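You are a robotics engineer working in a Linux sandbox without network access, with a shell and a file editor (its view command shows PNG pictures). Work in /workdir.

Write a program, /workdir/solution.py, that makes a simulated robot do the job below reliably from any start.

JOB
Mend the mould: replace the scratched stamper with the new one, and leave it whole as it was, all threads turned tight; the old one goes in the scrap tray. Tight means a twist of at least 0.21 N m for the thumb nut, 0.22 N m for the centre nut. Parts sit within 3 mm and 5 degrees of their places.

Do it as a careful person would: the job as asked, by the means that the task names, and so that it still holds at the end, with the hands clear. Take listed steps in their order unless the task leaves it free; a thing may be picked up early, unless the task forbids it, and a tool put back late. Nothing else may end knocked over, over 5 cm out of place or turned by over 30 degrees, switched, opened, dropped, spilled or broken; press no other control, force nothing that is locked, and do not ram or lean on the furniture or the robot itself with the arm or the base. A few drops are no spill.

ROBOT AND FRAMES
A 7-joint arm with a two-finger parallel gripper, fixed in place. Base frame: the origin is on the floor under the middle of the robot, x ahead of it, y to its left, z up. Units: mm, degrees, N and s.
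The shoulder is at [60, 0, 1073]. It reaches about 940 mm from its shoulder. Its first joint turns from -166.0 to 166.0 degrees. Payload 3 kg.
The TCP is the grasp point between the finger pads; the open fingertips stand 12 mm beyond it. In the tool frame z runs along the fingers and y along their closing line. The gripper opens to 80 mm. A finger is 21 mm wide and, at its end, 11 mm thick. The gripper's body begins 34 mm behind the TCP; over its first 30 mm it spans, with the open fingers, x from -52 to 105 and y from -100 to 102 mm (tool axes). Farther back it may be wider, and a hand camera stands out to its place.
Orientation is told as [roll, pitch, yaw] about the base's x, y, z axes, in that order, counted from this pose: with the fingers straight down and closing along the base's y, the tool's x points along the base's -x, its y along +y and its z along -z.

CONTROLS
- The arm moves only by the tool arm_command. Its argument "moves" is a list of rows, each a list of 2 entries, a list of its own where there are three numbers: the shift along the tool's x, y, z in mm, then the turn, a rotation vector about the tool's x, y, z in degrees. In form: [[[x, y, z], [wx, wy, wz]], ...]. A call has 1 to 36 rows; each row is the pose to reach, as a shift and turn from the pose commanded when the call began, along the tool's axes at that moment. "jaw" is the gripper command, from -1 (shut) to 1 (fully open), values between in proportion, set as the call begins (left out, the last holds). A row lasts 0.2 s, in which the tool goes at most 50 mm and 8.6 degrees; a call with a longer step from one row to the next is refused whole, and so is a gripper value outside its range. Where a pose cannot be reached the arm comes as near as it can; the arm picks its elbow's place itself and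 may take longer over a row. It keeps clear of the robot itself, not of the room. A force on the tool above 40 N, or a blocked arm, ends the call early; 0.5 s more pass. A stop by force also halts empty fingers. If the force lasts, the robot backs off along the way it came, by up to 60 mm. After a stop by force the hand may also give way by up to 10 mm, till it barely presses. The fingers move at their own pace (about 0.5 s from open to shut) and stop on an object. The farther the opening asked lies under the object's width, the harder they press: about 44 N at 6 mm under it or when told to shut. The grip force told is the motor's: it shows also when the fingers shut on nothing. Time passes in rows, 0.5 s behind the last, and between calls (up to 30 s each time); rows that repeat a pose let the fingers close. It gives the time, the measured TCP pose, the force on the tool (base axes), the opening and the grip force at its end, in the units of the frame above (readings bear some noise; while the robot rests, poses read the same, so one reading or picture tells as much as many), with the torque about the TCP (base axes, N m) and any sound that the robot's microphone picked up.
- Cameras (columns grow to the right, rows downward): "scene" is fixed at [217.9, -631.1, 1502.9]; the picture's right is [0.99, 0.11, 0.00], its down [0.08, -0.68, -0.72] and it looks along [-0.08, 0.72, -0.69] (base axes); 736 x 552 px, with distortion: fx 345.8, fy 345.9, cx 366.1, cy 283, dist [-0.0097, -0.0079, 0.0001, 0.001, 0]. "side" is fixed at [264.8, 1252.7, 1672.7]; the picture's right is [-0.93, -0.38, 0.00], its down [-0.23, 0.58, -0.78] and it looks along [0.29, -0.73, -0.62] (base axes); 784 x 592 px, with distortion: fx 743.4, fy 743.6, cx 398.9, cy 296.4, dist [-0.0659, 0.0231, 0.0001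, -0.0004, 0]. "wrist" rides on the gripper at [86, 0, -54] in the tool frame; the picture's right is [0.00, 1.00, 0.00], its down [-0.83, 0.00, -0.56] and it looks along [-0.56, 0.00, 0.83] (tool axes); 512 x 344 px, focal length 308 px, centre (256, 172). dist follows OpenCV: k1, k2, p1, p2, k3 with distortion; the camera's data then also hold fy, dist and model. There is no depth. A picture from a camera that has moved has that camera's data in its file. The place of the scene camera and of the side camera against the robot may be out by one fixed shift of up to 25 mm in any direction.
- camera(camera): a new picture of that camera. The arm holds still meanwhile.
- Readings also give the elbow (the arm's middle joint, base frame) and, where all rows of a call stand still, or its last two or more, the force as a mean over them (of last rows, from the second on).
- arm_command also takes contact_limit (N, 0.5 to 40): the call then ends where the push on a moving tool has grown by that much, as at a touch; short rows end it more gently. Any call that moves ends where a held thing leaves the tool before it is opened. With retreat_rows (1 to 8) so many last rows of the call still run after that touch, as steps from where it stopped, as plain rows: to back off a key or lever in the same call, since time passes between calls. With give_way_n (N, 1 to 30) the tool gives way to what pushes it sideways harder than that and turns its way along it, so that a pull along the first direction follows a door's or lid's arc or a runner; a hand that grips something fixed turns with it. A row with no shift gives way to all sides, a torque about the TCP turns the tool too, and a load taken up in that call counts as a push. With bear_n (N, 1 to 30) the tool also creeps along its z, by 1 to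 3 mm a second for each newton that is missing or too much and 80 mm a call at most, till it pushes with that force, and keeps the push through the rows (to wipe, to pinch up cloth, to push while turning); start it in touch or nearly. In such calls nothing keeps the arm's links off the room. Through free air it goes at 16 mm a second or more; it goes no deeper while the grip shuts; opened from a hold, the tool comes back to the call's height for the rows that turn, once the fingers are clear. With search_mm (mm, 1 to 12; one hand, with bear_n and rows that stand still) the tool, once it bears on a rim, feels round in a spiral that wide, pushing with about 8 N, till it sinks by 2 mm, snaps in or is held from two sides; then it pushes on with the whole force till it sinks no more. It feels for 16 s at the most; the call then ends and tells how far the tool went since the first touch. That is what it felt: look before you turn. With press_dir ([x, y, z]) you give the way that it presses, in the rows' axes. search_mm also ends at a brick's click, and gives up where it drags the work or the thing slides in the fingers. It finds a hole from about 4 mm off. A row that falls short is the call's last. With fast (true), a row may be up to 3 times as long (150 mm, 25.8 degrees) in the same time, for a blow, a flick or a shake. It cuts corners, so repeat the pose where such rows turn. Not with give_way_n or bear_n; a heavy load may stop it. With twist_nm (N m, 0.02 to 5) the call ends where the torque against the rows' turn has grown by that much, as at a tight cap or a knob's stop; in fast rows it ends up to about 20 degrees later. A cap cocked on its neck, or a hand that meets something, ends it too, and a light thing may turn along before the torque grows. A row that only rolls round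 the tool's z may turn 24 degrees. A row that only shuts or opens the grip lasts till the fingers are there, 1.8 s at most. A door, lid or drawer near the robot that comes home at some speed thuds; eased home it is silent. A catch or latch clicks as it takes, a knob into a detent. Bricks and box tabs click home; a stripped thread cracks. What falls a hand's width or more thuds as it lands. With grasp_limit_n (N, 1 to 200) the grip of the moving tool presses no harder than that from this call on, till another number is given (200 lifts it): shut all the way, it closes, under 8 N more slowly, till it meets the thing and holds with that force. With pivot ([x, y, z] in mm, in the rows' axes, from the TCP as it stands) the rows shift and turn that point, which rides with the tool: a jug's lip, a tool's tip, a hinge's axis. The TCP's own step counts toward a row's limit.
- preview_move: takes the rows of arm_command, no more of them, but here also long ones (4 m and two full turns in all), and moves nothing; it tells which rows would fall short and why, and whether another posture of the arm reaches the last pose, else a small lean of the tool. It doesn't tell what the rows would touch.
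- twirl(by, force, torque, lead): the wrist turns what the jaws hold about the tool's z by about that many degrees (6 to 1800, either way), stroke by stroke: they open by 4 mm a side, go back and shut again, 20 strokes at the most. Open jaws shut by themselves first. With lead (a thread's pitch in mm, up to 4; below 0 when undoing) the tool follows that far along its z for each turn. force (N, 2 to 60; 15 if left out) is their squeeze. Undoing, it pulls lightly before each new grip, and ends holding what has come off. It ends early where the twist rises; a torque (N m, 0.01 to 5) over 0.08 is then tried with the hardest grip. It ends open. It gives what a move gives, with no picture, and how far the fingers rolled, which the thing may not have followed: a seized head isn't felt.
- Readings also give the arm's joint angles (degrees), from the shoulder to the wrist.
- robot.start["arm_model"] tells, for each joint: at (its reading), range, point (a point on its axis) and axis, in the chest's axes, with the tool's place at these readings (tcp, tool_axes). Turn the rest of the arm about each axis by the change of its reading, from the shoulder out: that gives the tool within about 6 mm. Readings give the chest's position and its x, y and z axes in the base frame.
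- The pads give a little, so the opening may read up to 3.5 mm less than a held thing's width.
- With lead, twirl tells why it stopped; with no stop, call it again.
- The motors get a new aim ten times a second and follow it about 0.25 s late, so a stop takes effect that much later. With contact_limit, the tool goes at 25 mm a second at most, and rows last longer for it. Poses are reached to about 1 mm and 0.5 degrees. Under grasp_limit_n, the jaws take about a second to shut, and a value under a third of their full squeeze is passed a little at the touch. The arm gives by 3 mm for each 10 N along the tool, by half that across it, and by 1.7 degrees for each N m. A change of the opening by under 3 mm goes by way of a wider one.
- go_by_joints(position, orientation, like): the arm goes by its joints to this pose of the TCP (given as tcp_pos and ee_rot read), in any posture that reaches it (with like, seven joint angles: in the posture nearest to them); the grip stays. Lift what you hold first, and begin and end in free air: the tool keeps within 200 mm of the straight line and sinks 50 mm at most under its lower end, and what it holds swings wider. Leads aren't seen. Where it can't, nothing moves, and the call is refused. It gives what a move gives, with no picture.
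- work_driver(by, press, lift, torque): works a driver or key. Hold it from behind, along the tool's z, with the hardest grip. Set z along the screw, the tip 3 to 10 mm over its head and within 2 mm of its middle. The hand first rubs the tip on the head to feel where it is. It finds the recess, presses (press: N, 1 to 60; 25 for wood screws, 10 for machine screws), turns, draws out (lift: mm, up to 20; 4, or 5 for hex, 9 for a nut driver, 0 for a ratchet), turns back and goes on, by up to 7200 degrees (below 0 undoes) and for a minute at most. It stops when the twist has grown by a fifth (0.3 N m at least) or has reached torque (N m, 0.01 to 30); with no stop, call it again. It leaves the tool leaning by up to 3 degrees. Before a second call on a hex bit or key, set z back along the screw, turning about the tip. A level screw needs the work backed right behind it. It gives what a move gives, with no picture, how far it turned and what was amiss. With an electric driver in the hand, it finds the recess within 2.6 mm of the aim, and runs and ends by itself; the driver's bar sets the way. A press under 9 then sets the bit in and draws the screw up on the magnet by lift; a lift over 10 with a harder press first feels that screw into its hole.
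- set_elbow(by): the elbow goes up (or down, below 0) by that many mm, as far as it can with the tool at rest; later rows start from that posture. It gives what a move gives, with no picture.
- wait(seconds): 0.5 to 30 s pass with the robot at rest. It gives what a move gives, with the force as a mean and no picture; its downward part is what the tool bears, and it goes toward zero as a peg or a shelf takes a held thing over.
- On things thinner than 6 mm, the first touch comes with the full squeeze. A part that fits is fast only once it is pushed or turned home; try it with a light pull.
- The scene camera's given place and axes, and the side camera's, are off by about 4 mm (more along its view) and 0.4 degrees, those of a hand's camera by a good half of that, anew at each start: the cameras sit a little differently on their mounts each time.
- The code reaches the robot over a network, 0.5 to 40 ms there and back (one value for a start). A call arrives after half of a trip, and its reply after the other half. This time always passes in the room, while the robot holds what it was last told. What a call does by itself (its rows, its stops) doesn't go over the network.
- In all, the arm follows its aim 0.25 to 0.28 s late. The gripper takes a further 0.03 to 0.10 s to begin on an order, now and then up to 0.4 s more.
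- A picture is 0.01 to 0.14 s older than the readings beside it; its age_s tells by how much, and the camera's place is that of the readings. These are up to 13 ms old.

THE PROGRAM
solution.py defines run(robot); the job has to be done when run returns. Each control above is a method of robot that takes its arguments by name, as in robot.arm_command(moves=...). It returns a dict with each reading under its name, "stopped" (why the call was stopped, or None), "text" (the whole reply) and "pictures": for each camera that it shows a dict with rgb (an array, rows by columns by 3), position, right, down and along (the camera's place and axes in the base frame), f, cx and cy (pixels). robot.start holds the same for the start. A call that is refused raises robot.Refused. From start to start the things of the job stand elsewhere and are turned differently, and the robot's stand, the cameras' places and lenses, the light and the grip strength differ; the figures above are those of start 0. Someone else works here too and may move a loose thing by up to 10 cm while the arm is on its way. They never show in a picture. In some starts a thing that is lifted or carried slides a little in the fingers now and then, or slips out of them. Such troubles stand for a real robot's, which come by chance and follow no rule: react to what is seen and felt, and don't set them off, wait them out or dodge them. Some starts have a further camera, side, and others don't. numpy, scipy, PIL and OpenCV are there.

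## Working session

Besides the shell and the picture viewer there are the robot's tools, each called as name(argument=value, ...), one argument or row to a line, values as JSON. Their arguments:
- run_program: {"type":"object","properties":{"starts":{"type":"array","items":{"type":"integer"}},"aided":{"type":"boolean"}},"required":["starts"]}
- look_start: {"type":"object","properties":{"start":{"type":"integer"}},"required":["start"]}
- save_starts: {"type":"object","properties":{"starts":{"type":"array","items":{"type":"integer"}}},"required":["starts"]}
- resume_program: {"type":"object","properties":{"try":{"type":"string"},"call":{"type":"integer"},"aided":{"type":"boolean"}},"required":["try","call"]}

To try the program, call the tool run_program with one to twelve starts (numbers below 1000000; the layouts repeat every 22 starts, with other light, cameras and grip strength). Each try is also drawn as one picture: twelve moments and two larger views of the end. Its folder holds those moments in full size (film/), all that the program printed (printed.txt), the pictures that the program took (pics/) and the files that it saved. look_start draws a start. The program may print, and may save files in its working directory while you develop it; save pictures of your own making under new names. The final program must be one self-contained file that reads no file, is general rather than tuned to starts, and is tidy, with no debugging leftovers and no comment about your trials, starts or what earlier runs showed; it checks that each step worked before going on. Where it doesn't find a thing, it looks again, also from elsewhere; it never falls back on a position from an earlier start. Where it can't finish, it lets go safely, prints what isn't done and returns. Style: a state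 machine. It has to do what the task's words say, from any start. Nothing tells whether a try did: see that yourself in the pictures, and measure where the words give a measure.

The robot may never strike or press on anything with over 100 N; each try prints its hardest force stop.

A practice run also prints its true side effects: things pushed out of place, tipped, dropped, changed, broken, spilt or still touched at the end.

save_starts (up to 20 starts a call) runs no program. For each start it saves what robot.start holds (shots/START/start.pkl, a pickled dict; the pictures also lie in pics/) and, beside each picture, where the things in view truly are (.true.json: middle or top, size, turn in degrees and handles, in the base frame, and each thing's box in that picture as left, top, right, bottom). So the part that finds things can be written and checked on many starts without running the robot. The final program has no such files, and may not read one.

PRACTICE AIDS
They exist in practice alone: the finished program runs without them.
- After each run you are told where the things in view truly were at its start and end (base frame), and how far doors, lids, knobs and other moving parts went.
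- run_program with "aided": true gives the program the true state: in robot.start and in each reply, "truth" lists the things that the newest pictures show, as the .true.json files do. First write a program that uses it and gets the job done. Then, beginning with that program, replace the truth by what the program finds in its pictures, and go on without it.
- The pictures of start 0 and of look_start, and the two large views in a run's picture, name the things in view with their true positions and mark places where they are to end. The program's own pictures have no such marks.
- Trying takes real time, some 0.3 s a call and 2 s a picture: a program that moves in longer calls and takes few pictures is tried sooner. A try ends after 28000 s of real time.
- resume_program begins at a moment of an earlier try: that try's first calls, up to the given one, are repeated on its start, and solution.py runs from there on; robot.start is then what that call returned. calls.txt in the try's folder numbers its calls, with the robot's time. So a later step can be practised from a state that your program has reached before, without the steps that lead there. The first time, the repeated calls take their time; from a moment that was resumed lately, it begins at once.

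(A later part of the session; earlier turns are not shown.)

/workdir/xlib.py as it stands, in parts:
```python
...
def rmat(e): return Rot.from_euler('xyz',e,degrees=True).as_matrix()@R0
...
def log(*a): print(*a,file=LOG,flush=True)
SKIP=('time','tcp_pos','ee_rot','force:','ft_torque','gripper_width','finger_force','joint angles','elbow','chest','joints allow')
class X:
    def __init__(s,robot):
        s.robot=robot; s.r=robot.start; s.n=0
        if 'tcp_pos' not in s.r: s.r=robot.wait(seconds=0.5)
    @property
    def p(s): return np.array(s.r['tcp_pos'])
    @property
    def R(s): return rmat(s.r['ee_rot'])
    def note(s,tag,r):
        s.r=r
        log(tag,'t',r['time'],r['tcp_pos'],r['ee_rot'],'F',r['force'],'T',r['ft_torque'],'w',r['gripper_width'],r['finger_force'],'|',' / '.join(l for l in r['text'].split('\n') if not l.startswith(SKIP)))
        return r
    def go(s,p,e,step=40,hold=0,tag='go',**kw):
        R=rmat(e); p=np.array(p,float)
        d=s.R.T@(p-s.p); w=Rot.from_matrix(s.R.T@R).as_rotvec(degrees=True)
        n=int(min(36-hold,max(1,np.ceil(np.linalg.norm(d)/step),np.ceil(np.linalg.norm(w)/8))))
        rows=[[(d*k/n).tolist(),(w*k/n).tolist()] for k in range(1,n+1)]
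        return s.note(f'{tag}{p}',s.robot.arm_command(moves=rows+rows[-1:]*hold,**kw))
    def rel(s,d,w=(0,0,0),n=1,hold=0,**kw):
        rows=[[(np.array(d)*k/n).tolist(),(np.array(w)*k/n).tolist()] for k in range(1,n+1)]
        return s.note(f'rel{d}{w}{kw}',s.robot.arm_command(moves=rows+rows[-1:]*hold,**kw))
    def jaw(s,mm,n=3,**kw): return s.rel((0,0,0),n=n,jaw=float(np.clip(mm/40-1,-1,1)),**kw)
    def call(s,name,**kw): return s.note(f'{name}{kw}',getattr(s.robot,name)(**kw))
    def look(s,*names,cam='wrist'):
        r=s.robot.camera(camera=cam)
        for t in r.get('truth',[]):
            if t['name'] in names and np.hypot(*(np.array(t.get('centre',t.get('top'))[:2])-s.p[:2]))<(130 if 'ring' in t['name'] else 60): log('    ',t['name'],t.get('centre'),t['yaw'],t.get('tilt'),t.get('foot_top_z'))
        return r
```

```bash
cd /workdir; cat $(ls -d runs/* | tail -1)/log.txt
```

```text
[ 160.    0. -180.] 6 0 {} t 1.8 err [-1.2 -1.  -1. ] [0.0, 0.0, 0.0]
   wait [-1.5 -1.1 -1.3] [0.0, -0.1, 0.0]
   wait [-1.5 -1.1 -1.3] [0.0, -0.1, 0.0]
[0. 0. 0.] 1 0 {} t 5.5 err [-1.5 -1.1 -1.3] [0.0, -0.1, 0.0]
[0.5 0.  0. ] 1 0 {} t 6.2 err [-2.  -1.1 -1.3] [0.0, -0.1, 0.0]
[0.5 0.  0. ] 1 0 {} t 6.9 err [-1.5 -1.7 -0.2] [0.0, -0.1, 0.0]
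[0.5 0.  0. ] 1 0 {} t 7.7 err [ 0.3 -0.7  0.6] [0.0, -0.1, 0.0]
[0.5 0.  0. ] 1 0 {} t 8.4 err [-0.1 -0.7  0.7] [0.0, -0.1, 0.0]
[0.5 0.  0. ] 1 0 {} t 9.1 err [ 0.1 -0.1  0.3] [0.0, -0.1, 0.0]
[-0.5  0.   0. ] 1 0 {} t 9.8 err [ 0.6 -0.2  0.3] [0.0, -0.1, 0.0]
[-0.5  0.   0. ] 1 0 {} t 10.6 err [-0.3 -1.2  1.9] [0.0, -0.1, 0.0]
[-0.5  0.   0. ] 1 0 {} t 11.3 err [ 0.1 -0.4  1.9] [0.0, -0.1, 0.0]
[-0.5  0.   0. ] 1 0 {} t 12.0 err [0.  0.8 0.4] [0.0, -0.1, 0.0]
[-0.5  0.   0. ] 1 0 {} t 12.7 err [ 1.1 -0.1  0.1] [0.0, -0.1, 0.0]
[-0.5  0.   0. ] 1 0 {} t 13.4 err [-0.2 -0.7  0. ] [0.0, -0.1, 0.0]
   wait [-0.2 -0.7  0. ] [0.0, -0.1, 0.0]
[0.  0.5 0. ] 1 0 {} t 15.7 err [-0.2 -1.2  0. ] [0.0, -0.1, 0.0]
[0.  0.5 0. ] 1 0 {} t 16.4 err [-1.2  0.2  1. ] [0.0, -0.1, 0.0]
[0.  0.5 0. ] 1 0 {} t 17.1 err [-1.2 -0.3  1. ] [0.0, -0.1, 0.0]
[0.  0.5 0. ] 1 0 {} t 17.8 err [-1.2 -0.8  1. ] [0.0, -0.1, 0.0]
[ 0.  -0.5  0. ] 1 0 {} t 18.6 err [-1.2 -0.3  1. ] [0.0, -0.1, 0.0]
[ 0.  -0.5  0. ] 1 0 {} t 19.3 err [-1.2  0.2  1. ] [0.0, -0.1, 0.0]
[ 0.  -0.5  0. ] 1 0 {} t 20.0 err [-1.2  0.7  1. ] [0.0, -0.1, 0.0]
[ 0.  -0.5  0. ] 1 0 {} t 20.7 err [-0.9 -0.7 -0.5] [0.0, -0.1, 0.0]
[ 0.   0.  -0.5] 1 0 {} t 21.4 err [-0.9 -0.6  0.1] [0.0, -0.1, 0.0]
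[ 0.   0.  -0.5] 1 0 {} t 22.2 err [ 0.2  0.1 -0.4] [0.0, -0.1, 0.0]
[ 0.   0.  -0.5] 1 0 {} t 22.9 err [0.2 0.1 0.2] [0.0, -0.1, 0.0]
[ 0.   0.  -0.5] 1 0 {} t 23.6 err [-0.7  0.   1.7] [0.0, -0.1, 0.0]
[0.  0.  0.5] 1 0 {} t 24.3 err [-0.3 -1.1  0.7] [0.0, -0.1, 0.0]
[0.  0.  0.5] 1 0 {} t 25.1 err [-0.2 -1.1  0.1] [0.0, -0.1, 0.0]
[0.  0.  0.5] 1 0 {} t 25.8 err [-0.3 -1.1 -0.4] [0.0, -0.1, 0.0]
[0.  0.  0.5] 1 0 {} t 26.5 err [-0.9 -0.5 -0.3] [0.0, -0.1, 0.0]
[  0.   0. -40.] 3 2 {} t 28.0 err [-1.1 -0.6  0.1] [0.0, -0.1, 0.0]
[ 0.  0. 40.] 3 2 {} t 29.6 err [-1.2  0.   0. ] [0.0, -0.1, 0.0]
[  0.   0. -40.] 3 2 {} t 31.1 err [-0.4 -0.8  0.5] [0.0, -0.1, 0.0]
[ 0.  0. 40.] 3 2 {} t 32.6 err [ 0.6  0.2 -0.4] [0.0, -0.1, 0.0]
[  0.   0. -40.] 15 2 {} t 36.5 err [ 0.4 -0.6 -0.4] [0.0, -0.1, 0.0]
[ 0.  0. 40.] 15 2 {} t 40.4 err [-1.3 -0.5  0.4] [0.0, -0.1, 0.0]
[  0.   0. -40.] 2 0 {'contact_limit': 5} t 42.6 err [-0.4 -0.8  0. ] [0.0, -0.1, 0.0]
[ 0.  0. 40.] 2 0 {'contact_limit': 5} t 44.7 err [ 0.  -1.4  1.1] [0.0, -0.1, 0.0]
[  0.   0. -10.] 2 0 {'contact_limit': 5} t 45.6 err [0.7 0.1 0.7] [0.0, -0.1, 0.0]
[  0.   0. -10.] 2 0 {'contact_limit': 5} t 46.5 err [ 1.6 -0.6  0.5] [0.0, -0.1, 0.0]
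[  0.   0. -10.] 2 0 {'contact_limit': 5} t 47.5 err [0.3 0.8 0.9] [0.0, -0.1, -0.1]
[ 0.  0. 30.] 2 0 {'contact_limit': 5} t 49.2 err [-1.8 -1.2  0. ] [0.0, -0.1, 0.0]
[40.  0.  0.] 3 2 {} t 50.7 err [-1.5 -0.6  0.3] [0.0, -0.1, -0.1]
[-40.   0.   0.] 3 2 {} t 52.2 err [-0.6 -0.2  0.9] [0.0, -0.1, 0.0]
[40.  0.  0.] 3 2 {} t 53.7 err [-0.3 -0.8  0.9] [0.0, -0.1, -0.1]
[-40.   0.   0.] 3 2 {} t 55.3 err [0.1 0.1 2. ] [0.0, -0.1, 0.0]
[ 0. 40.  0.] 3 2 {} t 56.8 err [ 0.   0.2 -0.2] [0.0, -0.1, 0.0]
[  0. -40.   0.] 3 2 {} t 58.3 err [0.  1.1 1.2] [0.0, -0.1, 0.0]
[0. 0. 0.] 10 0 {} t 60.8 err [0.  1.2 1.2] [0.0, -0.1, 0.0]
```

```bash
cd /workdir; cat > e.py <<'E'
def run(robot):
    x=X(robot)
    c=x.p.copy(); R=rmat([0,0,0]); data=[]
    def mv(p,e):
        nonlocal c,R
        p=np.array(p,float); R2=rmat(e)
        d=R.T@(p-c); w=Rot.from_matrix(R.T@R2).as_rotvec(degrees=True)
        n=int(max(1,np.ceil(np.linalg.norm(d)/30),np.ceil(np.linalg.norm(w)/8)))
        rows=[[(d*k/n).tolist(),(w*k/n).tolist()] for k in range(1,n+1)]
        r=robot.arm_command(moves=rows+rows[-1:]*2)
        c,R=p,R2
        pic=robot.camera(camera='wrist')['pictures']['wrist']
        Rc=np.array([pic['right'],pic['down'],pic['along']]).T
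        Rm=rmat(r['ee_rot'])
        N=np.array([[0,1,0],[-.8290,0,-.5592],[-.5592,0,.8290]]).T
        log(p,e,'read-cmd',np.array(r['tcp_pos'])-c,Rot.from_matrix(R.T@Rm).as_rotvec(degrees=True),'cam in cmd',R.T@(pic['position']-c),Rot.from_matrix(R.T@Rc@N.T).as_rotvec(degrees=True),'cam in read',Rm.T@(pic['position']-np.array(r['tcp_pos'])), 'short' if 'short' in r['text'] else '')
        data.append((p,R,{k:v for k,v in r.items() if k!='truth'},pic))
    for k in range(4): mv([590+k*0.6,400,900],[0,0,0])
    for k in range(3): mv([600,400+k*3,900],[0,0,0])
    for yaw in (30,60,90,120,150,100,50,0,-30,-60,-90): mv([618,400,900],[0,0,yaw])
    for yaw in (-90,-45,0,45,90,135): mv([618,400,850],[0,0,yaw])
    pickle.dump(data,open('data.pkl','wb'))
E
cat xlib.py e.py > solution.py
```

```text
(no output)
```

run_program(
  starts=[0],
  aided=true,
)

```text
start 0: the program ran to its end; ended at 43 s after 48 calls; force stops 0; side effects: none; picture: runs/006_start0/film.png
truly, at the start (base frame, mm): stamper middle [544.0, 71.0, 746.0], turned -151.0 degrees; clamp ring middle [618.0, 400.0, 786.0], turned -90.0 degrees; thick washer middle [722.0, 400.0, 795.0], turned -90.0 degrees; thick washer middle [566.0, 490.0, 795.0], turned -90.0 degrees; thick washer middle [566.0, 310.0, 795.0], turned -90.0 degrees; thumb nut middle [722.0, 400.0, 807.0], turned -90.0 degrees; thumb nut middle [566.0, 490.0, 807.0], turned -90.0 degrees; thumb nut middle [566.0, 310.0, 807.0], turned -90.0 degrees; centre nut middle [618.0, 400.0, 801.0], turned -90.0 degrees; scratched stamper middle [618.0, 400.0, 786.0], turned -90.0 degrees; scrap tray top [820.0, 135.0, 744.0], turned -90.0 degrees
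truly, at the end (base frame, mm): stamper middle [544.0, 71.0, 746.0], turned -151.0 degrees; clamp ring middle [618.0, 400.0, 786.0], turned -90.0 degrees; thick washer middle [722.0, 400.0, 795.0], turned -90.0 degrees; thick washer middle [566.0, 490.0, 795.0], turned -90.0 degrees; thick washer middle [566.0, 310.0, 795.0], turned -90.0 degrees; thumb nut middle [722.0, 400.0, 807.0], turned -90.0 degrees; thumb nut middle [566.0, 490.0, 807.0], turned -90.0 degrees; thumb nut middle [566.0, 310.0, 807.0], turned -90.0 degrees; centre nut middle [618.0, 400.0, 801.0], turned -90.0 degrees; scratched stamper middle [618.0, 400.0, 786.0], turned -90.0 degrees; scrap tray top [820.0, 135.0, 744.0], turned -90.0 degrees; scrap tray middle [820.0, 135.0, 751.0], turned -90.0 degrees; leaflet middle [957.0, 559.0, 873.0], turned -86.0 degrees
```

```bash
cd /workdir; cat $(ls -d runs/* | tail -1)/log.txt; ls $(ls -d runs/* | tail -1)
```

```text
[590. 400. 900.] [0, 0, 0] read-cmd [-1.7  0.6  0.1] [ 0.  -0.1  0. ] cam in cmd [ 86.9   0.3 -55.2] [ 0.06 -0.22  0.03] cam in read [ 85.1   -0.3  -55.25] 
[590.6 400.  900. ] [0, 0, 0] read-cmd [-0.6  1.8  0.8] [ 0.  -0.1  0. ] cam in cmd [ 85.1   1.3 -54.8] [ 0.   -0.2   0.08] cam in read [ 84.41  -0.5  -54.15] 
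[591.2 400.  900. ] [0, 0, 0] read-cmd [0.3 0.6 1. ] [ 0.  -0.1  0. ] cam in cmd [ 86.    0.5 -55.4] [-0.05 -0.21  0.02] cam in read [ 86.2   -0.1  -54.55] 
[591.8 400.  900. ] [0, 0, 0] read-cmd [-0.3  0.6  1.1] [ 0.  -0.1  0. ] cam in cmd [ 86.7   0.5 -55.4] [-0.05 -0.21  0.02] cam in read [ 86.31  -0.1  -54.45] 
[600. 400. 900.] [0, 0, 0] read-cmd [-0.3 -0.8  0.6] [ 0.  -0.1  0.1] cam in cmd [ 85.5   0.8 -55. ] [ 0.03 -0.16  0.09] cam in read [ 85.11   1.45 -54.55] 
[600. 403. 900.] [0, 0, 0] read-cmd [0.3 0.3 0.8] [ 0.  -0.1  0. ] cam in cmd [ 85.5   0.2 -54.5] [-0.02 -0.18  0.01] cam in read [ 85.71  -0.1  -53.85] 
[600. 406. 900.] [0, 0, 0] read-cmd [0.1 0.6 0.4] [ 0.  -0.1  0. ] cam in cmd [ 85.   -0.3 -55. ] [ 0.05 -0.17  0.06] cam in read [ 85.    -0.9  -54.75] 
[618. 400. 900.] [0, 0, 30] read-cmd [ 1.1  1.  -0.4] [0.1 0.1 0.1] cam in cmd [ 83.62   1.17 -54.7 ] [ 0.16 -0.15  0.24] cam in read [ 85.17   0.61 -54.95] 
[618. 400. 900.] [0, 0, 60] read-cmd [-0.1 -0.4  2.1] [-0.1 -0.1 -0.1] cam in cmd [ 85.08  -0.04 -55.6 ] [ 0.07 -0.2  -0.05] cam in read [ 84.59   0.31 -53.65] 
[618. 400. 900.] [0, 0, 90] read-cmd [-1.  -0.7  0.4] [0.1 0.  0.2] cam in cmd [ 84.9  -0.9 -54.7] [ 0.07 -0.26  0.16] cam in read [ 84.19  -2.29 -54.3 ] 
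[618. 400. 900.] [0, 0, 120] read-cmd [-0.9 -0.8  0.4] [ 0.3  0.1 -0. ] cam in cmd [ 86.02   0.82 -53.9 ] [ 0.15 -0.19  0.08] cam in read [ 85.87  -0.64 -53.35] 
[618. 400. 900.] [0, 0, 150] read-cmd [ 0.8 -1.2  0.1] [-0.  -0.2 -0.2] cam in cmd [ 85.76   0.14 -54.9 ] [ 0.07 -0.44 -0.11] cam in read [ 84.28  -0.21 -55.09] 
[618. 400. 900.] [0, 0, 100] read-cmd [-0.3  0.   0.2] [-0.  -0.1 -0.1] cam in cmd [ 85.8  -0.  -54.7] [ 0.08 -0.41 -0.06] cam in read [ 85.76  -0.15 -54.65] 
[618. 400. 900.] [0, 0, 50] read-cmd [ 1.2  1.  -0.4] [0.1 0.  0.1] cam in cmd [ 85.67  -0.74 -53.9 ] [ 0.09 -0.24 -0.01] cam in read [ 87.2   -0.71 -54.3 ] 
[618. 400. 900.] [0, 0, 0] read-cmd [-0.2  0.  -0.1] [0.1 0.  0.1] cam in cmd [ 85.   -0.2 -55.3] [ 0.08 -0.28  0.1 ] cam in read [ 84.8   -0.44 -55.4 ] 
[618. 400. 900.] [0, 0, -30] read-cmd [-0.7 -0.8  1. ] [-0.  -0.1 -0.1] cam in cmd [ 84.98  -0.22 -55.7 ] [ 0.05 -0.26 -0.01] cam in read [ 84.67   0.97 -54.85] 
[618. 400. 900.] [0, 0, -60] read-cmd [ 0.9 -0.7  1.2] [-0.1  0.1  0. ] cam in cmd [ 84.18   0.8  -54.9 ] [-0.08 -0.2   0.15] cam in read [ 85.33   0.46 -53.55] 
[618. 400. 900.] [0, 0, -90] read-cmd [ 1.  -1.   1.4] [ 0.   0.3 -0.2] cam in cmd [ 85.    0.1 -54.3] [-0.07 -0.14 -0.07] cam in read [ 86.28  -0.6  -52.45] 
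[618. 400. 850.] [0, 0, -90] read-cmd [1.  0.9 0.1] [ 0.   0.3 -0.2] cam in cmd [ 86.4   0.5 -54.2] [-0.14 -0.04 -0.11] cam in read [ 85.78  -0.2  -53.65] 
[618. 400. 850.] [0, 0, -45] read-cmd [-0.6  0.4  0.5] [-0.1 -0.1  0.1] cam in cmd [ 85.77  -0.35 -55.  ] [-0.17 -0.22  0.09] cam in read [ 84.97  -0.27 -54.65] 
[618. 400. 850.] [0, 0, 0] read-cmd [-0.5  0.6  0.3] [-0.1 -0.1  0.1] cam in cmd [ 85.4  -0.1 -54.6] [-0.01 -0.31  0.08] cam in read [ 84.8   -0.75 -54.45] 
[618. 400. 850.] [0, 0, 45] read-cmd [-0.3 -0.4  0.9] [ 0.3 -0.1  0. ] cam in cmd [ 85.77   0.78 -54.7 ] [ 0.33 -0.28 -0.02] cam in read [ 85.18   0.57 -53.95] 
[618. 400. 850.] [0, 0, 90] read-cmd [1.1 0.1 1.2] [ 0.1  0.1 -0. ] cam in cmd [ 86.   -0.9 -55.2] [ 0.04 -0.3   0.05] cam in read [ 86.19   0.11 -53.85] 
[618. 400. 850.] [0, 0, 135] read-cmd [1.4 0.1 1.1] [ 0.   0.2 -0.1] cam in cmd [ 86.41  -1.56 -54.6 ] [-0.03 -0.04 -0.07] cam in read [ 85.68  -0.35 -53.2 ] 
calls.txt
data.pkl
film
film.png
log.txt
pics
printed.txt
solution.py
```

```bash
cd /workdir; python3 - <<'E'
import cv2,numpy as np,pickle
d=pickle.load(open('runs/006_start0/data.pkl','rb'))
ims=[d[i][3]['rgb'][...,::-1] for i in (0,9,17,20)]
a=np.vstack([np.hstack(ims[r*2:r*2+2]) for r in range(2)])
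cv2.imwrite('/tmp/a.png',cv2.resize(a,None,fx=1.6,fy=1.6,interpolation=cv2.INTER_CUBIC))
print({k:v for k,v in d[0][3].items() if k!='rgb'})
E
```

```text
{'position': array([503.1, 400.3, 955.2]), 'right': array([ 5.0e-04,  1.0e+00, -1.1e-03]), 'down': array([8.269e-01, 2.000e-04, 5.625e-01]), 'along': array([ 0.5625, -0.0012, -0.8269]), 'f': 307.9, 'cx': 256.0, 'cy': 172.0, 'age_s': 0.042}
```

View /tmp/a.png

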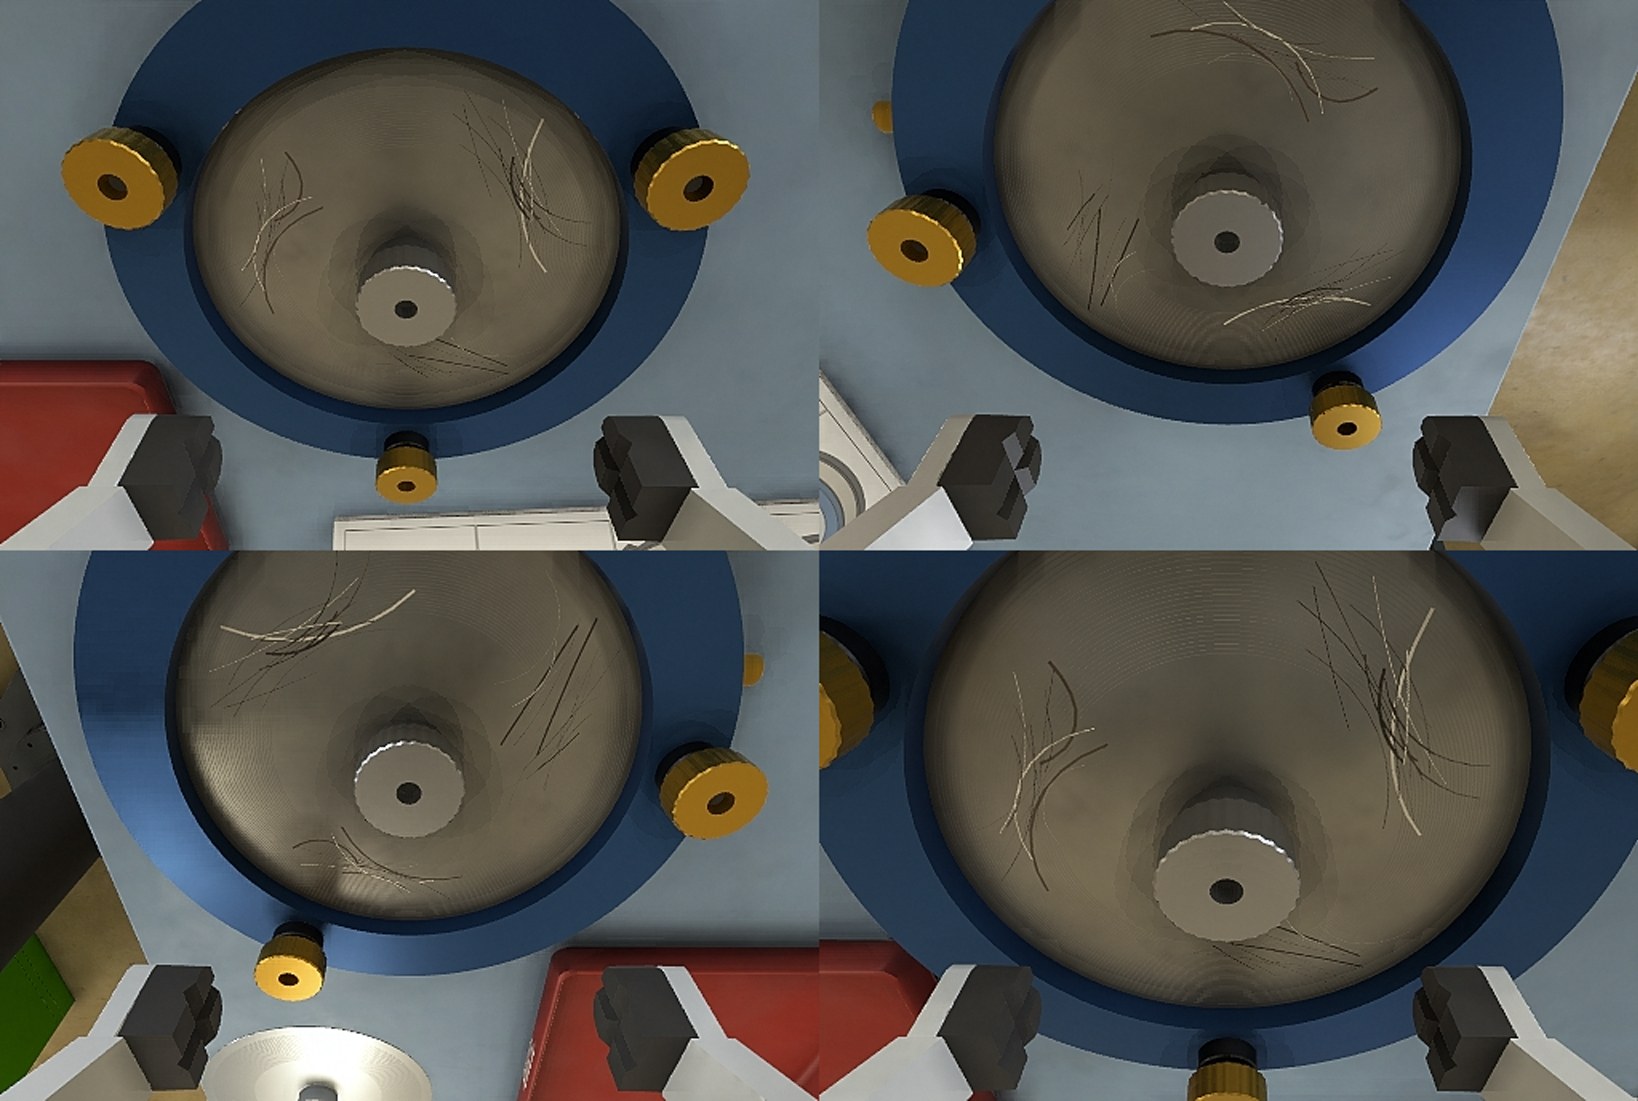

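```bash
cd /workdir; cat > ba.py <<'E'
import cv2,numpy as np,pickle
from scipy.spatial.transform import Rotation as Rot
from scipy.optimize import least_squares
from scipy.ndimage import map_coordinates
np.set_printoptions(precision=2,suppress=True,linewidth=200)
d=pickle.load(open('runs/006_start0/data.pkl','rb'))
N=np.array([[0,1,0],[-.8290,0,-.5592],[-.5592,0,.8290]]).T; N=Rot.from_matrix(N).as_matrix()
def proj(P,c,R,f=307.9):
    q=(P-c)@R; return q[...,:2]/q[...,2:]*f+[255.5,171.5]
def circ(c,r,a): return np.array(c)+r*np.stack([np.cos(a),np.sin(a),0*a],-1)
nuts=[(618+104*np.cos(a),400+104*np.sin(a)) for a in np.radians([0,120,240])]
def model(g):
    return [((618,400,791),117+g[0],200),((618,400,791),86+g[1],200),((618,400,809),19+g[2],40),((618,400,809),4.2+g[3],24)]+[((*n,815),15+g[4],40) for n in nuts]+[((*n,815),4.2+g[5],24) for n in nuts]
def pts(g,da=0): return np.vstack([circ(c,r,np.arange(n)*2*np.pi/n+da) for c,r,n in model(g)])
def edges(im,c,R,g,L):
    u=proj(pts(g),c,R); t=proj(pts(g,1e-3),c,R)-u; t/=np.linalg.norm(t,axis=1)[:,None]; n=t[:,::-1]*[1,-1]
    s=np.arange(-L,L+.01,.25); q=u[:,None]+s[None,:,None]*n[:,None]
    pr=np.stack([map_coordinates(im[...,k],[q[...,1],q[...,0]],order=1) for k in range(3)],-1)
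    gr=np.linalg.norm(pr[:,4:]-pr[:,:-4],axis=2); k=gr.argmax(1); 
    w=np.clip(gr-0.6*gr.max(1)[:,None],0,None)*(abs(np.arange(gr.shape[1])-k[:,None])<5); o=(w*s[2:-2]).sum(1)/(w.sum(1)+1e-9)
    ok=(gr.max(1)>0.25)&(u[:,0]>5)&(u[:,0]<506)&(u[:,1]>5)&(u[:,1]<338)&~((u[:,1]>255)&(abs(u[:,0]-256)>112))&(k>0)&(k<gr.shape[1]-1)
    return ok,(u+o[:,None]*n),n
ims=[cv2.GaussianBlur(np.sqrt(x[3]['rgb'].astype(np.float32)),(0,0),0.7) for x in d]
def cam(i,m,e=np.zeros(6)):
    p,R=d[i][:2]; R=R@Rot.from_rotvec(e[3:],degrees=True).as_matrix(); p=p+e[:3]
    return p+R@(np.array([86,0,-54])+m[:3]),R@Rot.from_rotvec(m[3:6],degrees=True).as_matrix()@N
x=np.zeros(6+6+3)
for L in (10,8,5,3,2.5,2.5):
    E=[edges(ims[i],*cam(i,x[:6]),x[6:12],L) for i in range(len(d))]
    def res(x): 
        P=pts(x[6:12])+x[12:]
        return np.concatenate([((proj(P,*cam(i,x[:6]))-u)*n).sum(1)[ok] for i,(ok,u,n) in enumerate(E)])
    if L<6:
        E=[edges(ims[i],cam(i,x[:6])[0]-x[12:],cam(i,x[:6])[1],x[6:12],L) for i in range(len(d))]
    s=least_squares(res,x,loss='cauchy',f_scale=L/6); x=s.x; print(L,x,np.median(abs(s.fun)))
for i in range(len(d)):
    ok,u,n=E[i]; P=pts(x[6:12])+x[12:]
    s=least_squares(lambda e:((proj(P,*cam(i,x[:6],np.r_[e,0,0,0]))-u)*n).sum(1)[ok],np.zeros(3),loss='cauchy',f_scale=.4)
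    s2=least_squares(lambda e:((proj(P,*cam(i,x[:6],e))-u)*n).sum(1)[ok],np.zeros(6),loss='cauchy',f_scale=.4)
    print(d[i][0],s.x,'%.2f'%np.median(abs(s.fun)),s2.x,'%.2f'%np.median(abs(s2.fun)))
E
python3 ba.py
```

```text
10 [-0.32  0.17 -3.24  0.07 -0.01 -0.18  0.25  1.93 -0.11 -0.04 -0.17 -0.11  0.07 -0.41  1.47] 0.6439421428511546
8 [ -0.27   0.13 -19.94   0.06  -0.03  -0.18   0.28   2.02  -0.05   0.03  -0.06  -0.11   0.08  -0.42  18.17] 0.5823233859408172
5 [  -0.3     0.08  190.53    0.05   -0.02   -0.17    0.28    2.08   -0.05    0.11   -0.05    0.05    0.1    -0.41 -192.3 ] 0.49749981427157275
3 [  -0.33   -0.    637.3     0.03   -0.02   -0.18    0.3     2.11   -0.06    0.12   -0.05    0.05    0.1    -0.4  -639.07] 0.46551111214015556
2.5 [  -0.34   -0.02 -213.67    0.03   -0.01   -0.18    0.31    2.12   -0.05    0.12   -0.06    0.05    0.09   -0.4   211.9 ] 0.4433489270968964
2.5 [  -0.34   -0.01  286.72    0.03   -0.01   -0.18    0.31    2.12   -0.05    0.12   -0.06    0.05    0.09   -0.4  -288.49] 0.4427127721039983
[590. 400. 900.] [-0.92  0.56  0.29] 0.19 [-0.47  0.71  0.37  0.02  0.06  0.01] 0.19
[590.6 400.  900. ] [-0.55  0.61  0.3 ] 0.18 [-0.33  0.53  0.34 -0.01  0.03  0.  ] 0.18
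[591.2 400.  900. ] [-0.2  -0.18  0.36] 0.19 [0.15 0.37 0.41 0.07 0.05 0.04] 0.17
[591.8 400.  900. ] [-0.72 -0.15  0.36] 0.18 [-0.47  0.42  0.4   0.07  0.04  0.05] 0.15
[600. 400. 900.] [-0.6  -0.75  0.37] 0.21 [-0.23  0.26  0.42  0.13  0.05  0.09] 0.18
[600. 403. 900.] [ 0.02  0.18 -0.09] 0.19 [ 0.21  0.65 -0.08  0.06  0.03  0.03] 0.18
[600. 406. 900.] [-0.08  0.36  0.24] 0.19 [0.25 0.73 0.26 0.05 0.04 0.04] 0.19
[618. 400. 900.] [ 0.3  -0.12 -0.54] 0.22 [ 0.13  1.47 -0.52  0.19  0.09  0.28] 0.15
[618. 400. 900.] [-0.29  0.1   1.01] 0.16 [-0.86 -0.1   0.99  0.05 -0.06 -0.1 ] 0.14
[618. 400. 900.] [-0.14  0.04 -0.15] 0.18 [-1.09  0.54 -0.13  0.12  0.06  0.15] 0.17
[618. 400. 900.] [ 0.2   0.13 -0.36] 0.26 [-2.27  0.08 -0.24  0.28  0.17  0.05] 0.16
[618. 400. 900.] [-0.37  0.23  0.66] 0.21 [-0.12 -1.66  0.6   0.19 -0.16  0.05] 0.15
[618. 400. 900.] [0.12 0.68 0.01] 0.17 [ 0.08 -0.57 -0.05  0.03 -0.16 -0.1 ] 0.14
[618. 400. 900.] [-0.11 -0.21 -0.15] 0.16 [-0.23  0.05 -0.15  0.03  0.02  0.03] 0.15
[618. 400. 900.] [ 0.3   0.07 -0.02] 0.20 [ 0.37  1.18 -0.01  0.14  0.01  0.06] 0.17
[618. 400. 900.] [ 0.54 -0.51  0.26] 0.14 [ 0.46 -0.28  0.25  0.02 -0.02 -0.09] 0.13
[618. 400. 900.] [-0.   -0.19 -0.31] 0.14 [ 0.26 -0.92 -0.27 -0.02  0.1   0.19] 0.15
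[618. 400. 900.] [ 0.19 -0.36 -0.22] 0.17 [-0.04 -2.23 -0.11 -0.03  0.25 -0.07] 0.16
[618. 400. 850.] [ 0.95  0.48 -0.52] 0.31 [ 0.42 -1.67 -0.25 -0.07  0.32 -0.1 ] 0.18
[618. 400. 850.] [-0.15 -0.15  0.09] 0.18 [-0.57 -0.95  0.1  -0.12  0.04 -0.11] 0.14
[618. 400. 850.] [-0.05 -0.17 -0.05] 0.21 [-0.81  0.58 -0.12  0.11 -0.11  0.35] 0.11
[618. 400. 850.] [-0.27 -0.68  0.71] 0.28 [-2.06  0.45  0.63  0.29 -0.08  0.17] 0.15
[618. 400. 850.] [ 0.07 -0.01 -0.01] 0.20 [-0.78 -0.29 -0.02  0.12 -0.04 -0.11] 0.16
[618. 400. 850.] [ 0.34 -0.32 -0.19] 0.23 [-1.1   0.08 -0.09  0.1   0.2  -0.13] 0.16
```

```bash
cd /workdir; python3 - <<'E'
s=open('ba.py').read()
s=s.replace("    p,R=d[i][:2]; R=","    p,R=G(i); R=").replace("def cam(i,","""import sys
def G(i):
    pic=d[i][3]
    if sys.argv[1]=='cam':
        Rc=Rot.from_matrix(np.array([pic['right'],pic['down'],pic['along']]).T).as_matrix(); R=Rc@N.T
        return pic['position']-R@[86,0,-54],R
    return np.array(d[i][2]['tcp_pos']),Rot.from_euler('xyz',d[i][2]['ee_rot'],degrees=True).as_matrix()@np.diag([-1,1,-1])
GG=[G(i) for i in range(len(d))]; G=lambda i:GG[i]
def cam(i,""").replace("+x[12:]","+x[12:]*[1,1,0]").replace("-x[12:]","-x[12:]*[1,1,0]")
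s=s[:s.index("for i in range(len(d)):\n    ok")]+"""
A=[]
for i in range(len(d)):
    ok,u,n=E[i]; P=pts(x[6:12])+x[12:]*[1,1,0]
    s=least_squares(lambda e:((proj(P,*cam(i,x[:6],np.r_[e,0,0,0]))-u)*n).sum(1)[ok],np.zeros(3),loss='cauchy',f_scale=.4)
    A.append(s.x)
print(np.array(A).T,np.std(A,0))
"""
open('ba2.py','w').write(s)
E
python3 ba2.py cam | tail -4; python3 ba2.py read | tail -4
```

```text
2.5 [-0.09  1.03 -1.29  0.28  0.26 -0.08  0.39  2.24  0.01  0.06 -0.06 -0.03  0.41 -0.31  0.  ] 0.6116899265723154
[[ 0.43 -0.72  0.41  0.49 -0.27  0.3  -0.21 -0.7  -0.46 -1.15  0.38  0.43  0.28 -0.52 -0.18  0.35 -0.91  0.11  0.28  0.09 -0.27  0.01 -0.41 -0.98]
 [ 0.7  -0.28 -0.62 -0.61 -1.03  0.05  1.   -0.9  -0.08 -0.72  0.58  0.01  0.24  0.59  0.73  0.32  0.58  0.04 -0.38 -0.22 -0.05 -0.49  0.06 -0.24]
 [-0.06  0.31 -0.22 -0.18  0.27  0.22  0.03 -0.42  0.2  -0.06  0.52  0.06 -0.31  0.51 -0.62 -0.73 -0.47  0.35  0.36 -0.19 -0.13  0.52 -0.52  0.24]] [0.5  0.54 0.36]
2.5 [-0.61 -0.13 -1.54  0.17  0.11 -0.1   0.37  2.14 -0.02  0.06 -0.04 -0.    0.51 -0.76  0.  ] 0.5787272035619623
[[ 0.78  0.18 -0.22 -0.22 -0.14 -0.    0.11 -0.54 -0.27  0.23  0.07 -0.7   0.14 -1.54  0.87  1.59  0.14  0.33  1.02  1.1   0.76 -0.49 -0.91 -1.09]
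 [ 0.4  -0.68 -0.36 -0.35  0.45  0.28  0.18 -0.4   0.26  0.52  0.    0.2   0.   -0.74  0.63  0.58  0.04 -0.6  -0.9  -0.49 -0.67  0.11 -0.66 -0.82]
 [ 0.72  0.07 -0.15 -0.21  0.32 -0.41  0.29  0.39 -0.58 -0.04 -0.15  0.93  0.31  0.73  0.53 -0.13 -0.96 -0.95  0.06  0.01  0.08  0.27 -0.08 -0.52]] [0.72 0.48 0.47]
```

```bash
cd /workdir; python3 - <<'E'
s=open('xlib.py').read()
s=s.replace("""    @property
    def p(s): return np.array(s.r['tcp_pos'])
    @property
    def R(s): return rmat(s.r['ee_rot'])
    def note(s,tag,r):
        s.r=r
""","""        s.p=np.array(s.r['tcp_pos']); s.R=rmat(s.r['ee_rot']); s.n=1
    def cmd(s,tag,rows,**kw):
        r=s.robot.arm_command(moves=rows,**kw)
        if r['stopped'] or 'out of reach' in r['text'] or 'bear_n' in kw or 'give_way_n' in kw: s.n=0
        s.p=s.p+s.R@np.array(rows[-1][0]); s.R=s.R@Rot.from_rotvec(rows[-1][1],degrees=True).as_matrix()
        if s.n==0 or (np.linalg.norm(r['force'])<2.5 and r['tcp_pos']!=s.r['tcp_pos']):
            s.n+=1; s.p=s.p+(r['tcp_pos']-s.p)/s.n
            s.R=s.R@Rot.from_rotvec(Rot.from_matrix(s.R.T@rmat(r['ee_rot'])).as_rotvec()/s.n).as_matrix()
        return s.note(tag,r)
    def note(s,tag,r):
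        s.r=r
""")
s=s.replace("s.note(f'{tag}{p}',s.robot.arm_command(moves=rows+rows[-1:]*hold,**kw))","s.cmd(f'{tag}{p}',rows+rows[-1:]*hold,**kw)")
s=s.replace("s.note(f'rel{d}{w}{kw}',s.robot.arm_command(moves=rows+rows[-1:]*hold,**kw))","s.cmd(f'rel{d}{w}{kw}',rows+rows[-1:]*hold,**kw)")
s=s.replace("    def call(s,name,**kw): return s.note(f'{name}{kw}',getattr(s.robot,name)(**kw))","""    def call(s,name,**kw):
        r=getattr(s.robot,name)(**kw)
        if name!='wait': s.p=np.array(r['tcp_pos']); s.R=rmat(r['ee_rot']); s.n=1
        return s.note(f'{name}{kw}',r)""")
s=s.replace("""' / '.join(l for l in r['text'].split('\\n') if not l.startswith(SKIP)))""","""' / '.join(l for l in r['text'].split('\\n') if not l.startswith(SKIP)).replace('mean force:','m'))""")
s=s.replace("log(tag,'t'","(not getattr(s,'quiet',0) or r['stopped']) and log(tag,'t'")
open('xlib.py','w').write(s)
E
cat > e.py <<'E'
import time
def run(robot):
    x=X(robot); x.quiet=1
    P=[566,310]; z=813
    x.go([*P,860],[0,0,0],jaw=0.1); x.go([*P,850],[0,0,-90])
    x.go([*P,z],[0,0,-90],step=15,hold=1)
    for i in range(16):
        x.quiet=1
        x.jaw(0,n=1,grasp_limit_n=200 if i==0 else 15)
        x.rel((0,0,-1.25*240/360),(0,0,-240),n=10); z+=1.25*240/360
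        x.quiet=0
        x.rel((0,0,-2),hold=3); f=x.r['force'][2]
        x.look('thumb nut')
        if f>-2.5: break
        x.quiet=1
        x.rel((0,0,2))
        x.jaw(42,n=1); x.rel((0,0,0),(0,0,240),n=10); x.go([*P,z],[0,0,-90])
    x.go([*P,z+30],[0,0,150],step=10);x.look('thumb nut','thick washer')
    x.go([*P,z+30],[0,0,0],step=10);x.look('thumb nut','thick washer')
E
cat xlib.py e.py > solution.py
```

```text
(no output)
```

run_program(
  starts=[0],
  aided=true,
)

```text
start 0: the program ran to its end; ended at 48 s after 35 calls; force stops 1, the hardest at 40 N; side effects: none; picture: runs/007_start0/film.png
truly, at the start (base frame, mm): stamper middle [544.0, 71.0, 746.0], turned -151.0 degrees; clamp ring middle [618.0, 400.0, 786.0], turned -90.0 degrees; thick washer middle [722.0, 400.0, 795.0], turned -90.0 degrees; thick washer middle [566.0, 490.0, 795.0], turned -90.0 degrees; thick washer middle [566.0, 310.0, 795.0], turned -90.0 degrees; thumb nut middle [722.0, 400.0, 807.0], turned -90.0 degrees; thumb nut middle [566.0, 490.0, 807.0], turned -90.0 degrees; thumb nut middle [566.0, 310.0, 807.0], turned -90.0 degrees; centre nut middle [618.0, 400.0, 801.0], turned -90.0 degrees; scratched stamper middle [618.0, 400.0, 786.0], turned -90.0 degrees; scrap tray top [820.0, 135.0, 744.0], turned -90.0 degrees
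truly, at the end (base frame, mm): stamper middle [544.0, 71.0, 746.0], turned -151.0 degrees; clamp ring middle [618.0, 400.0, 786.0], turned -90.0 degrees; thick washer middle [722.0, 400.0, 795.0], turned -90.0 degrees; thick washer middle [566.0, 490.0, 795.0], turned -90.0 degrees; thick washer middle [566.0, 310.0, 795.0], turned -90.0 degrees; thumb nut middle [722.0, 400.0, 807.0], turned -90.0 degrees; thumb nut middle [566.0, 490.0, 807.0], turned -90.0 degrees; thumb nut middle [566.0, 310.0, 810.0], turned 113.0 degrees; centre nut middle [618.0, 400.0, 801.0], turned -90.0 degrees; scratched stamper middle [618.0, 400.0, 786.0], turned -90.0 degrees; scrap tray top [820.0, 135.0, 744.0], turned -90.0 degrees; scrap tray middle [820.0, 135.0, 751.0], turned -90.0 degrees
```

```bash
cd /workdir; cat $(ls -d runs/* | tail -1)/log.txt
```

```text
rel(0, 0, -2)(0, 0, 0){} t 12.7 [566.4, 308.8, 814.7] [0.0, 0.0, 150.0] F [-0.4, 0.4, -3.5] T [0.03, 0.03, -0.01] w 29.3 44.0 | m [0.56, 0.36, -3.12]
     thumb nut [566.0, 310.0, 808.0] 150.0 0 [800.0, 816.0]
rel(0, 0, -2)(0, 0, 0){} t 23.2 [565.7, 310.3, 816.3] [0.2, 0.0, 150.3] F [0.8, -3.0, -3.0] T [-0.04, -0.02, 0.04] w 29.7 12.5 | m [0.59, -2.85, -2.12]
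     thumb nut [566.0, 310.0, 809.0] 30.0 0 [801.0, 817.0]
rel(0, 0, -2)(0, 0, 0){} t 33.8 [565.5, 309.2, 815.7] [0.2, 0.1, 150.1] F [1.5, 0.9, -6.6] T [0.03, -0.02, 0.02] w 30.1 11.9 | m [0.37, 0.03, -5.83]
     thumb nut [566.0, 310.0, 809.0] -90.0 0 [801.0, 817.0]
rel(0, 0, -2)(0, 0, 0){} t 44.5 [566.4, 309.4, 817.0] [0.2, 0.1, 150.1] F [0.1, -0.1, -2.1] T [0.0, -0.01, 0.05] w 29.6 12.3 | m [0.23, -0.54, -2.62]
     thumb nut [566.0, 310.0, 810.0] 149.0 0 [802.0, 818.0]
go[566.   310.   846.33] t 45.5 [565.7, 309.4, 820.5] [0.2, 0.1, 150.0] F [-1.6, -1.9, 1.1] T [-0.01, 0.05, 0.01] w 29.8 12.1 | stops so far: 1, the hardest at 40 N / stopped in row 3: the force on the tool passed its limit at 40 N (the readings are from after the stop); the commanded pose is now the measured one
     thick washer [566.0, 310.0, 795.0] -90.0 0 [791.0, 799.0]
     thumb nut [566.0, 310.0, 810.0] 149.0 0 [802.0, 818.0]
go[566.   310.   846.33] t 47.8 [565.8, 311.4, 831.7] [-0.2, -0.1, 90.8] F [-0.8, 1.3, -0.3] T [-0.05, -0.04, -0.02] w 17.3 0.0 | stops so far: 1, the hardest at 40 N / stopped in row 9: the held thing left the tool; the commanded pose is now the measured one
     thick washer [566.0, 310.0, 795.0] -90.0 0 [791.0, 799.0]
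     thumb nut [566.0, 310.0, 810.0] 113.0 0 [802.0, 818.0]
```

```bash
cd /workdir; cat > e.py <<'E'
import time
def run(robot):
    x=X(robot); x.quiet=1
    P=[566,310]; z=813
    x.go([*P,860],[0,0,0],jaw=0.1); x.go([*P,850],[0,0,-90])
    x.go([*P,z],[0,0,-90],step=15,hold=1)
    for i in range(18):
        x.quiet=1
        x.jaw(0,n=1,grasp_limit_n=200 if i==0 else 20)
        x.rel((0,0,-1.25*240/360),(0,0,-240),n=10); z+=1.25*240/360
        if i>=5:
            x.quiet=0
            x.rel((0,0,-7),n=7,contact_limit=4)
            x.look('thumb nut')
            if not x.r['stopped']: break
            x.quiet=1
            x.go([*P,z],[0,0,150])
        x.jaw(42,n=1); x.rel((0,0,0),(0,0,240),n=10); x.go([*P,z],[0,0,-90])
    log(i)
    x.go([*P,z+30],[0,0,150],step=10,contact_limit=10);x.look('thumb nut','thick washer')
    x.go([*P,z+30],[0,0,0],step=10);x.look('thumb nut','thick washer')
    x.go([P[0]+20,P[1],z+30],[0,0,0],step=10);x.look('thumb nut','thick washer')
E
cat xlib.py e.py > solution.py
```

```text
(no output)
```

run_program(
  starts=[0],
  aided=true,
)

```text
start 0: the program ran to its end; ended at 113 s after 78 calls; force stops 0; side effects: die nut2 is still touched; picture: runs/008_start0/film.png
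truly, at the start (base frame, mm): stamper middle [544.0, 71.0, 746.0], turned -151.0 degrees; clamp ring middle [618.0, 400.0, 786.0], turned -90.0 degrees; thick washer middle [722.0, 400.0, 795.0], turned -90.0 degrees; thick washer middle [566.0, 490.0, 795.0], turned -90.0 degrees; thick washer middle [566.0, 310.0, 795.0], turned -90.0 degrees; thumb nut middle [722.0, 400.0, 807.0], turned -90.0 degrees; thumb nut middle [566.0, 490.0, 807.0], turned -90.0 degrees; thumb nut middle [566.0, 310.0, 807.0], turned -90.0 degrees; centre nut middle [618.0, 400.0, 801.0], turned -90.0 degrees; scratched stamper middle [618.0, 400.0, 786.0], turned -90.0 degrees; scrap tray top [820.0, 135.0, 744.0], turned -90.0 degrees
truly, at the end (base frame, mm): stamper middle [544.0, 71.0, 746.0], turned -151.0 degrees; clamp ring middle [618.0, 400.0, 786.0], turned -90.0 degrees; thick washer middle [722.0, 400.0, 795.0], turned -90.0 degrees; thick washer middle [566.0, 490.0, 795.0], turned -90.0 degrees; thick washer middle [566.0, 310.0, 795.0], turned -90.0 degrees; thumb nut middle [722.0, 400.0, 807.0], turned -90.0 degrees; thumb nut middle [566.0, 490.0, 807.0], turned -90.0 degrees; thumb nut middle [586.0, 310.0, 845.0], turned -121.0 degrees; centre nut middle [618.0, 400.0, 801.0], turned -90.0 degrees; scratched stamper middle [618.0, 400.0, 786.0], turned -90.0 degrees; scrap tray top [820.0, 135.0, 744.0], turned -90.0 degrees; scrap tray middle [820.0, 135.0, 751.0], turned -90.0 degrees; leaflet middle [957.0, 559.0, 873.0], turned -86.0 degrees
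```

```bash
cd /workdir; cut -c1-250 $(ls -d runs/* | tail -1)/log.txt
```

```text
rel(0, 0, -7)(0, 0, 0){'contact_limit': 4} t 52.6 [566.6, 309.6, 819.2] [-0.2, -0.1, 150.0] F [-0.1, 0.0, -0.4] T [0.02, -0.01, -0.02] w 29.4 17.0 | stopped in row 3: the force on the tool changed by as much as was asked; the commanded pose now lies 
     thumb nut [566.0, 310.0, 812.0] -89.0 0 [804.0, 820.0]
rel(0, 0, -7)(0, 0, 0){'contact_limit': 4} t 63.1 [566.3, 309.2, 818.3] [0.2, 0.4, 150.8] F [-0.5, -3.5, -0.3] T [0.01, -0.02, 0.03] w 29.4 17.3 | stopped in row 4: the force on the tool changed by as much as was asked; the commanded pose now lies on
     thumb nut [566.0, 310.0, 813.0] 151.0 0 [805.0, 821.0]
rel(0, 0, -7)(0, 0, 0){'contact_limit': 4} t 73.5 [567.9, 309.4, 818.9] [-0.1, 0.1, 149.9] F [3.5, -0.8, 0.6] T [-0.03, 0.01, -0.03] w 29.8 17.4 | stopped in row 4: the force on the tool changed by as much as was asked; the commanded pose now lies on
     thumb nut [566.0, 310.0, 814.0] 29.0 0 [806.0, 822.0]
rel(0, 0, -7)(0, 0, 0){'contact_limit': 4} t 84.1 [568.1, 308.7, 820.7] [0.1, 0.2, 150.6] F [2.6, -1.6, -1.2] T [0.03, -0.01, -0.03] w 29.8 17.0 | stopped in row 3: the force on the tool changed by as much as was asked; the commanded pose now lies on
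     thumb nut [566.0, 310.0, 814.0] -91.0 0 [806.0, 822.0]
rel(0, 0, -7)(0, 0, 0){'contact_limit': 4} t 94.7 [567.1, 308.4, 821.7] [-0.2, 0.4, 149.5] F [0.9, -1.1, -0.8] T [0.01, 0.0, -0.02] w 29.4 20.6 | stopped in row 4: the force on the tool changed by as much as was asked; the commanded pose now lies on 
     thumb nut [566.0, 310.0, 815.0] 148.0 1 [806.0, 823.0]
rel(0, 0, -7)(0, 0, 0){'contact_limit': 4} t 105.6 [566.2, 310.9, 830.2] [0.0, 0.0, 150.0] F [0.0, 0.2, -0.2] T [-0.01, 0.03, -0.01] w 29.6 18.5 | 
     thumb nut [566.0, 310.0, 822.0] 29.0 0 [814.0, 830.0]
10
go[566.   310.   852.17] t 107.0 [566.1, 309.7, 853.2] [0.0, 0.0, 150.0] F [0.9, -0.8, -0.4] T [-0.01, 0.0, -0.03] w 29.6 17.6 | 
     thick washer [566.0, 310.0, 795.0] -90.0 0 [791.0, 799.0]
     thumb nut [566.0, 310.0, 846.0] 29.0 0 [838.0, 854.0]
go[566.   310.   852.17] t 111.5 [565.9, 310.2, 852.8] [0.0, 0.0, 0.3] F [0.0, 0.1, -1.2] T [0.04, 0.03, 0.0] w 29.6 17.9 | 
     thick washer [566.0, 310.0, 795.0] -90.0 0 [791.0, 799.0]
     thumb nut [566.0, 311.0, 845.0] -121.0 0 [837.0, 853.0]
go[586.   310.   852.17] t 112.6 [585.6, 310.1, 851.5] [0.0, 0.0, 0.2] F [-1.2, -0.1, 0.3] T [0.01, 0.02, 0.01] w 29.6 18.2 | 
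     thick washer [566.0, 310.0, 795.0] -90.0 0 [791.0, 799.0]
     thumb nut [586.0, 310.0, 845.0] -121.0 0 [837.0, 853.0]
```

```bash
cd /workdir; cat > mos.py <<'E'
import cv2,numpy as np,glob,sys
# mos.py run idx,idx,.. cols scale [crop x0 y0 x1 y1]
run=sorted(glob.glob('runs/*'))[-1] if sys.argv[1]=='-' else glob.glob(f'runs/{sys.argv[1]}*')[0]
fs=sorted(glob.glob(run+'/pics/*wrist.png'),key=lambda f:int(f.split('/')[-1].split('_')[0]))
idx=eval(sys.argv[2]); cols=int(sys.argv[3]); sc=float(sys.argv[4])
ims=[]
for i in idx:
    im=cv2.imread(fs[i])
    if len(sys.argv)>5: x0,y0,x1,y1=map(int,sys.argv[5:9]); im=im[y0:y1,x0:x1]
    im=cv2.resize(im,None,fx=sc,fy=sc,interpolation=cv2.INTER_CUBIC if sc>1 else cv2.INTER_AREA)
    cv2.putText(im,f'{i%len(fs)}',(4,16),0,0.55,(0,255,255),1); ims.append(im)
while len(ims)%cols: ims.append(ims[0]*0)
cv2.imwrite('/tmp/a.png',np.vstack([np.hstack(ims[r:r+cols]) for r in range(0,len(ims),cols)])); print(len(fs))
E
python3 mos.py - -5,-4,-2,-1 2 2.5 130 130 390 344; grep -m1 "stopped in" $(ls -d runs/* | tail -1)/log.txt | cut -c150-
```

```text
10
stopped in row 3: the force on the tool changed by as much as was asked; the commanded pose now lies on the row's line, as far along as the tool got
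```

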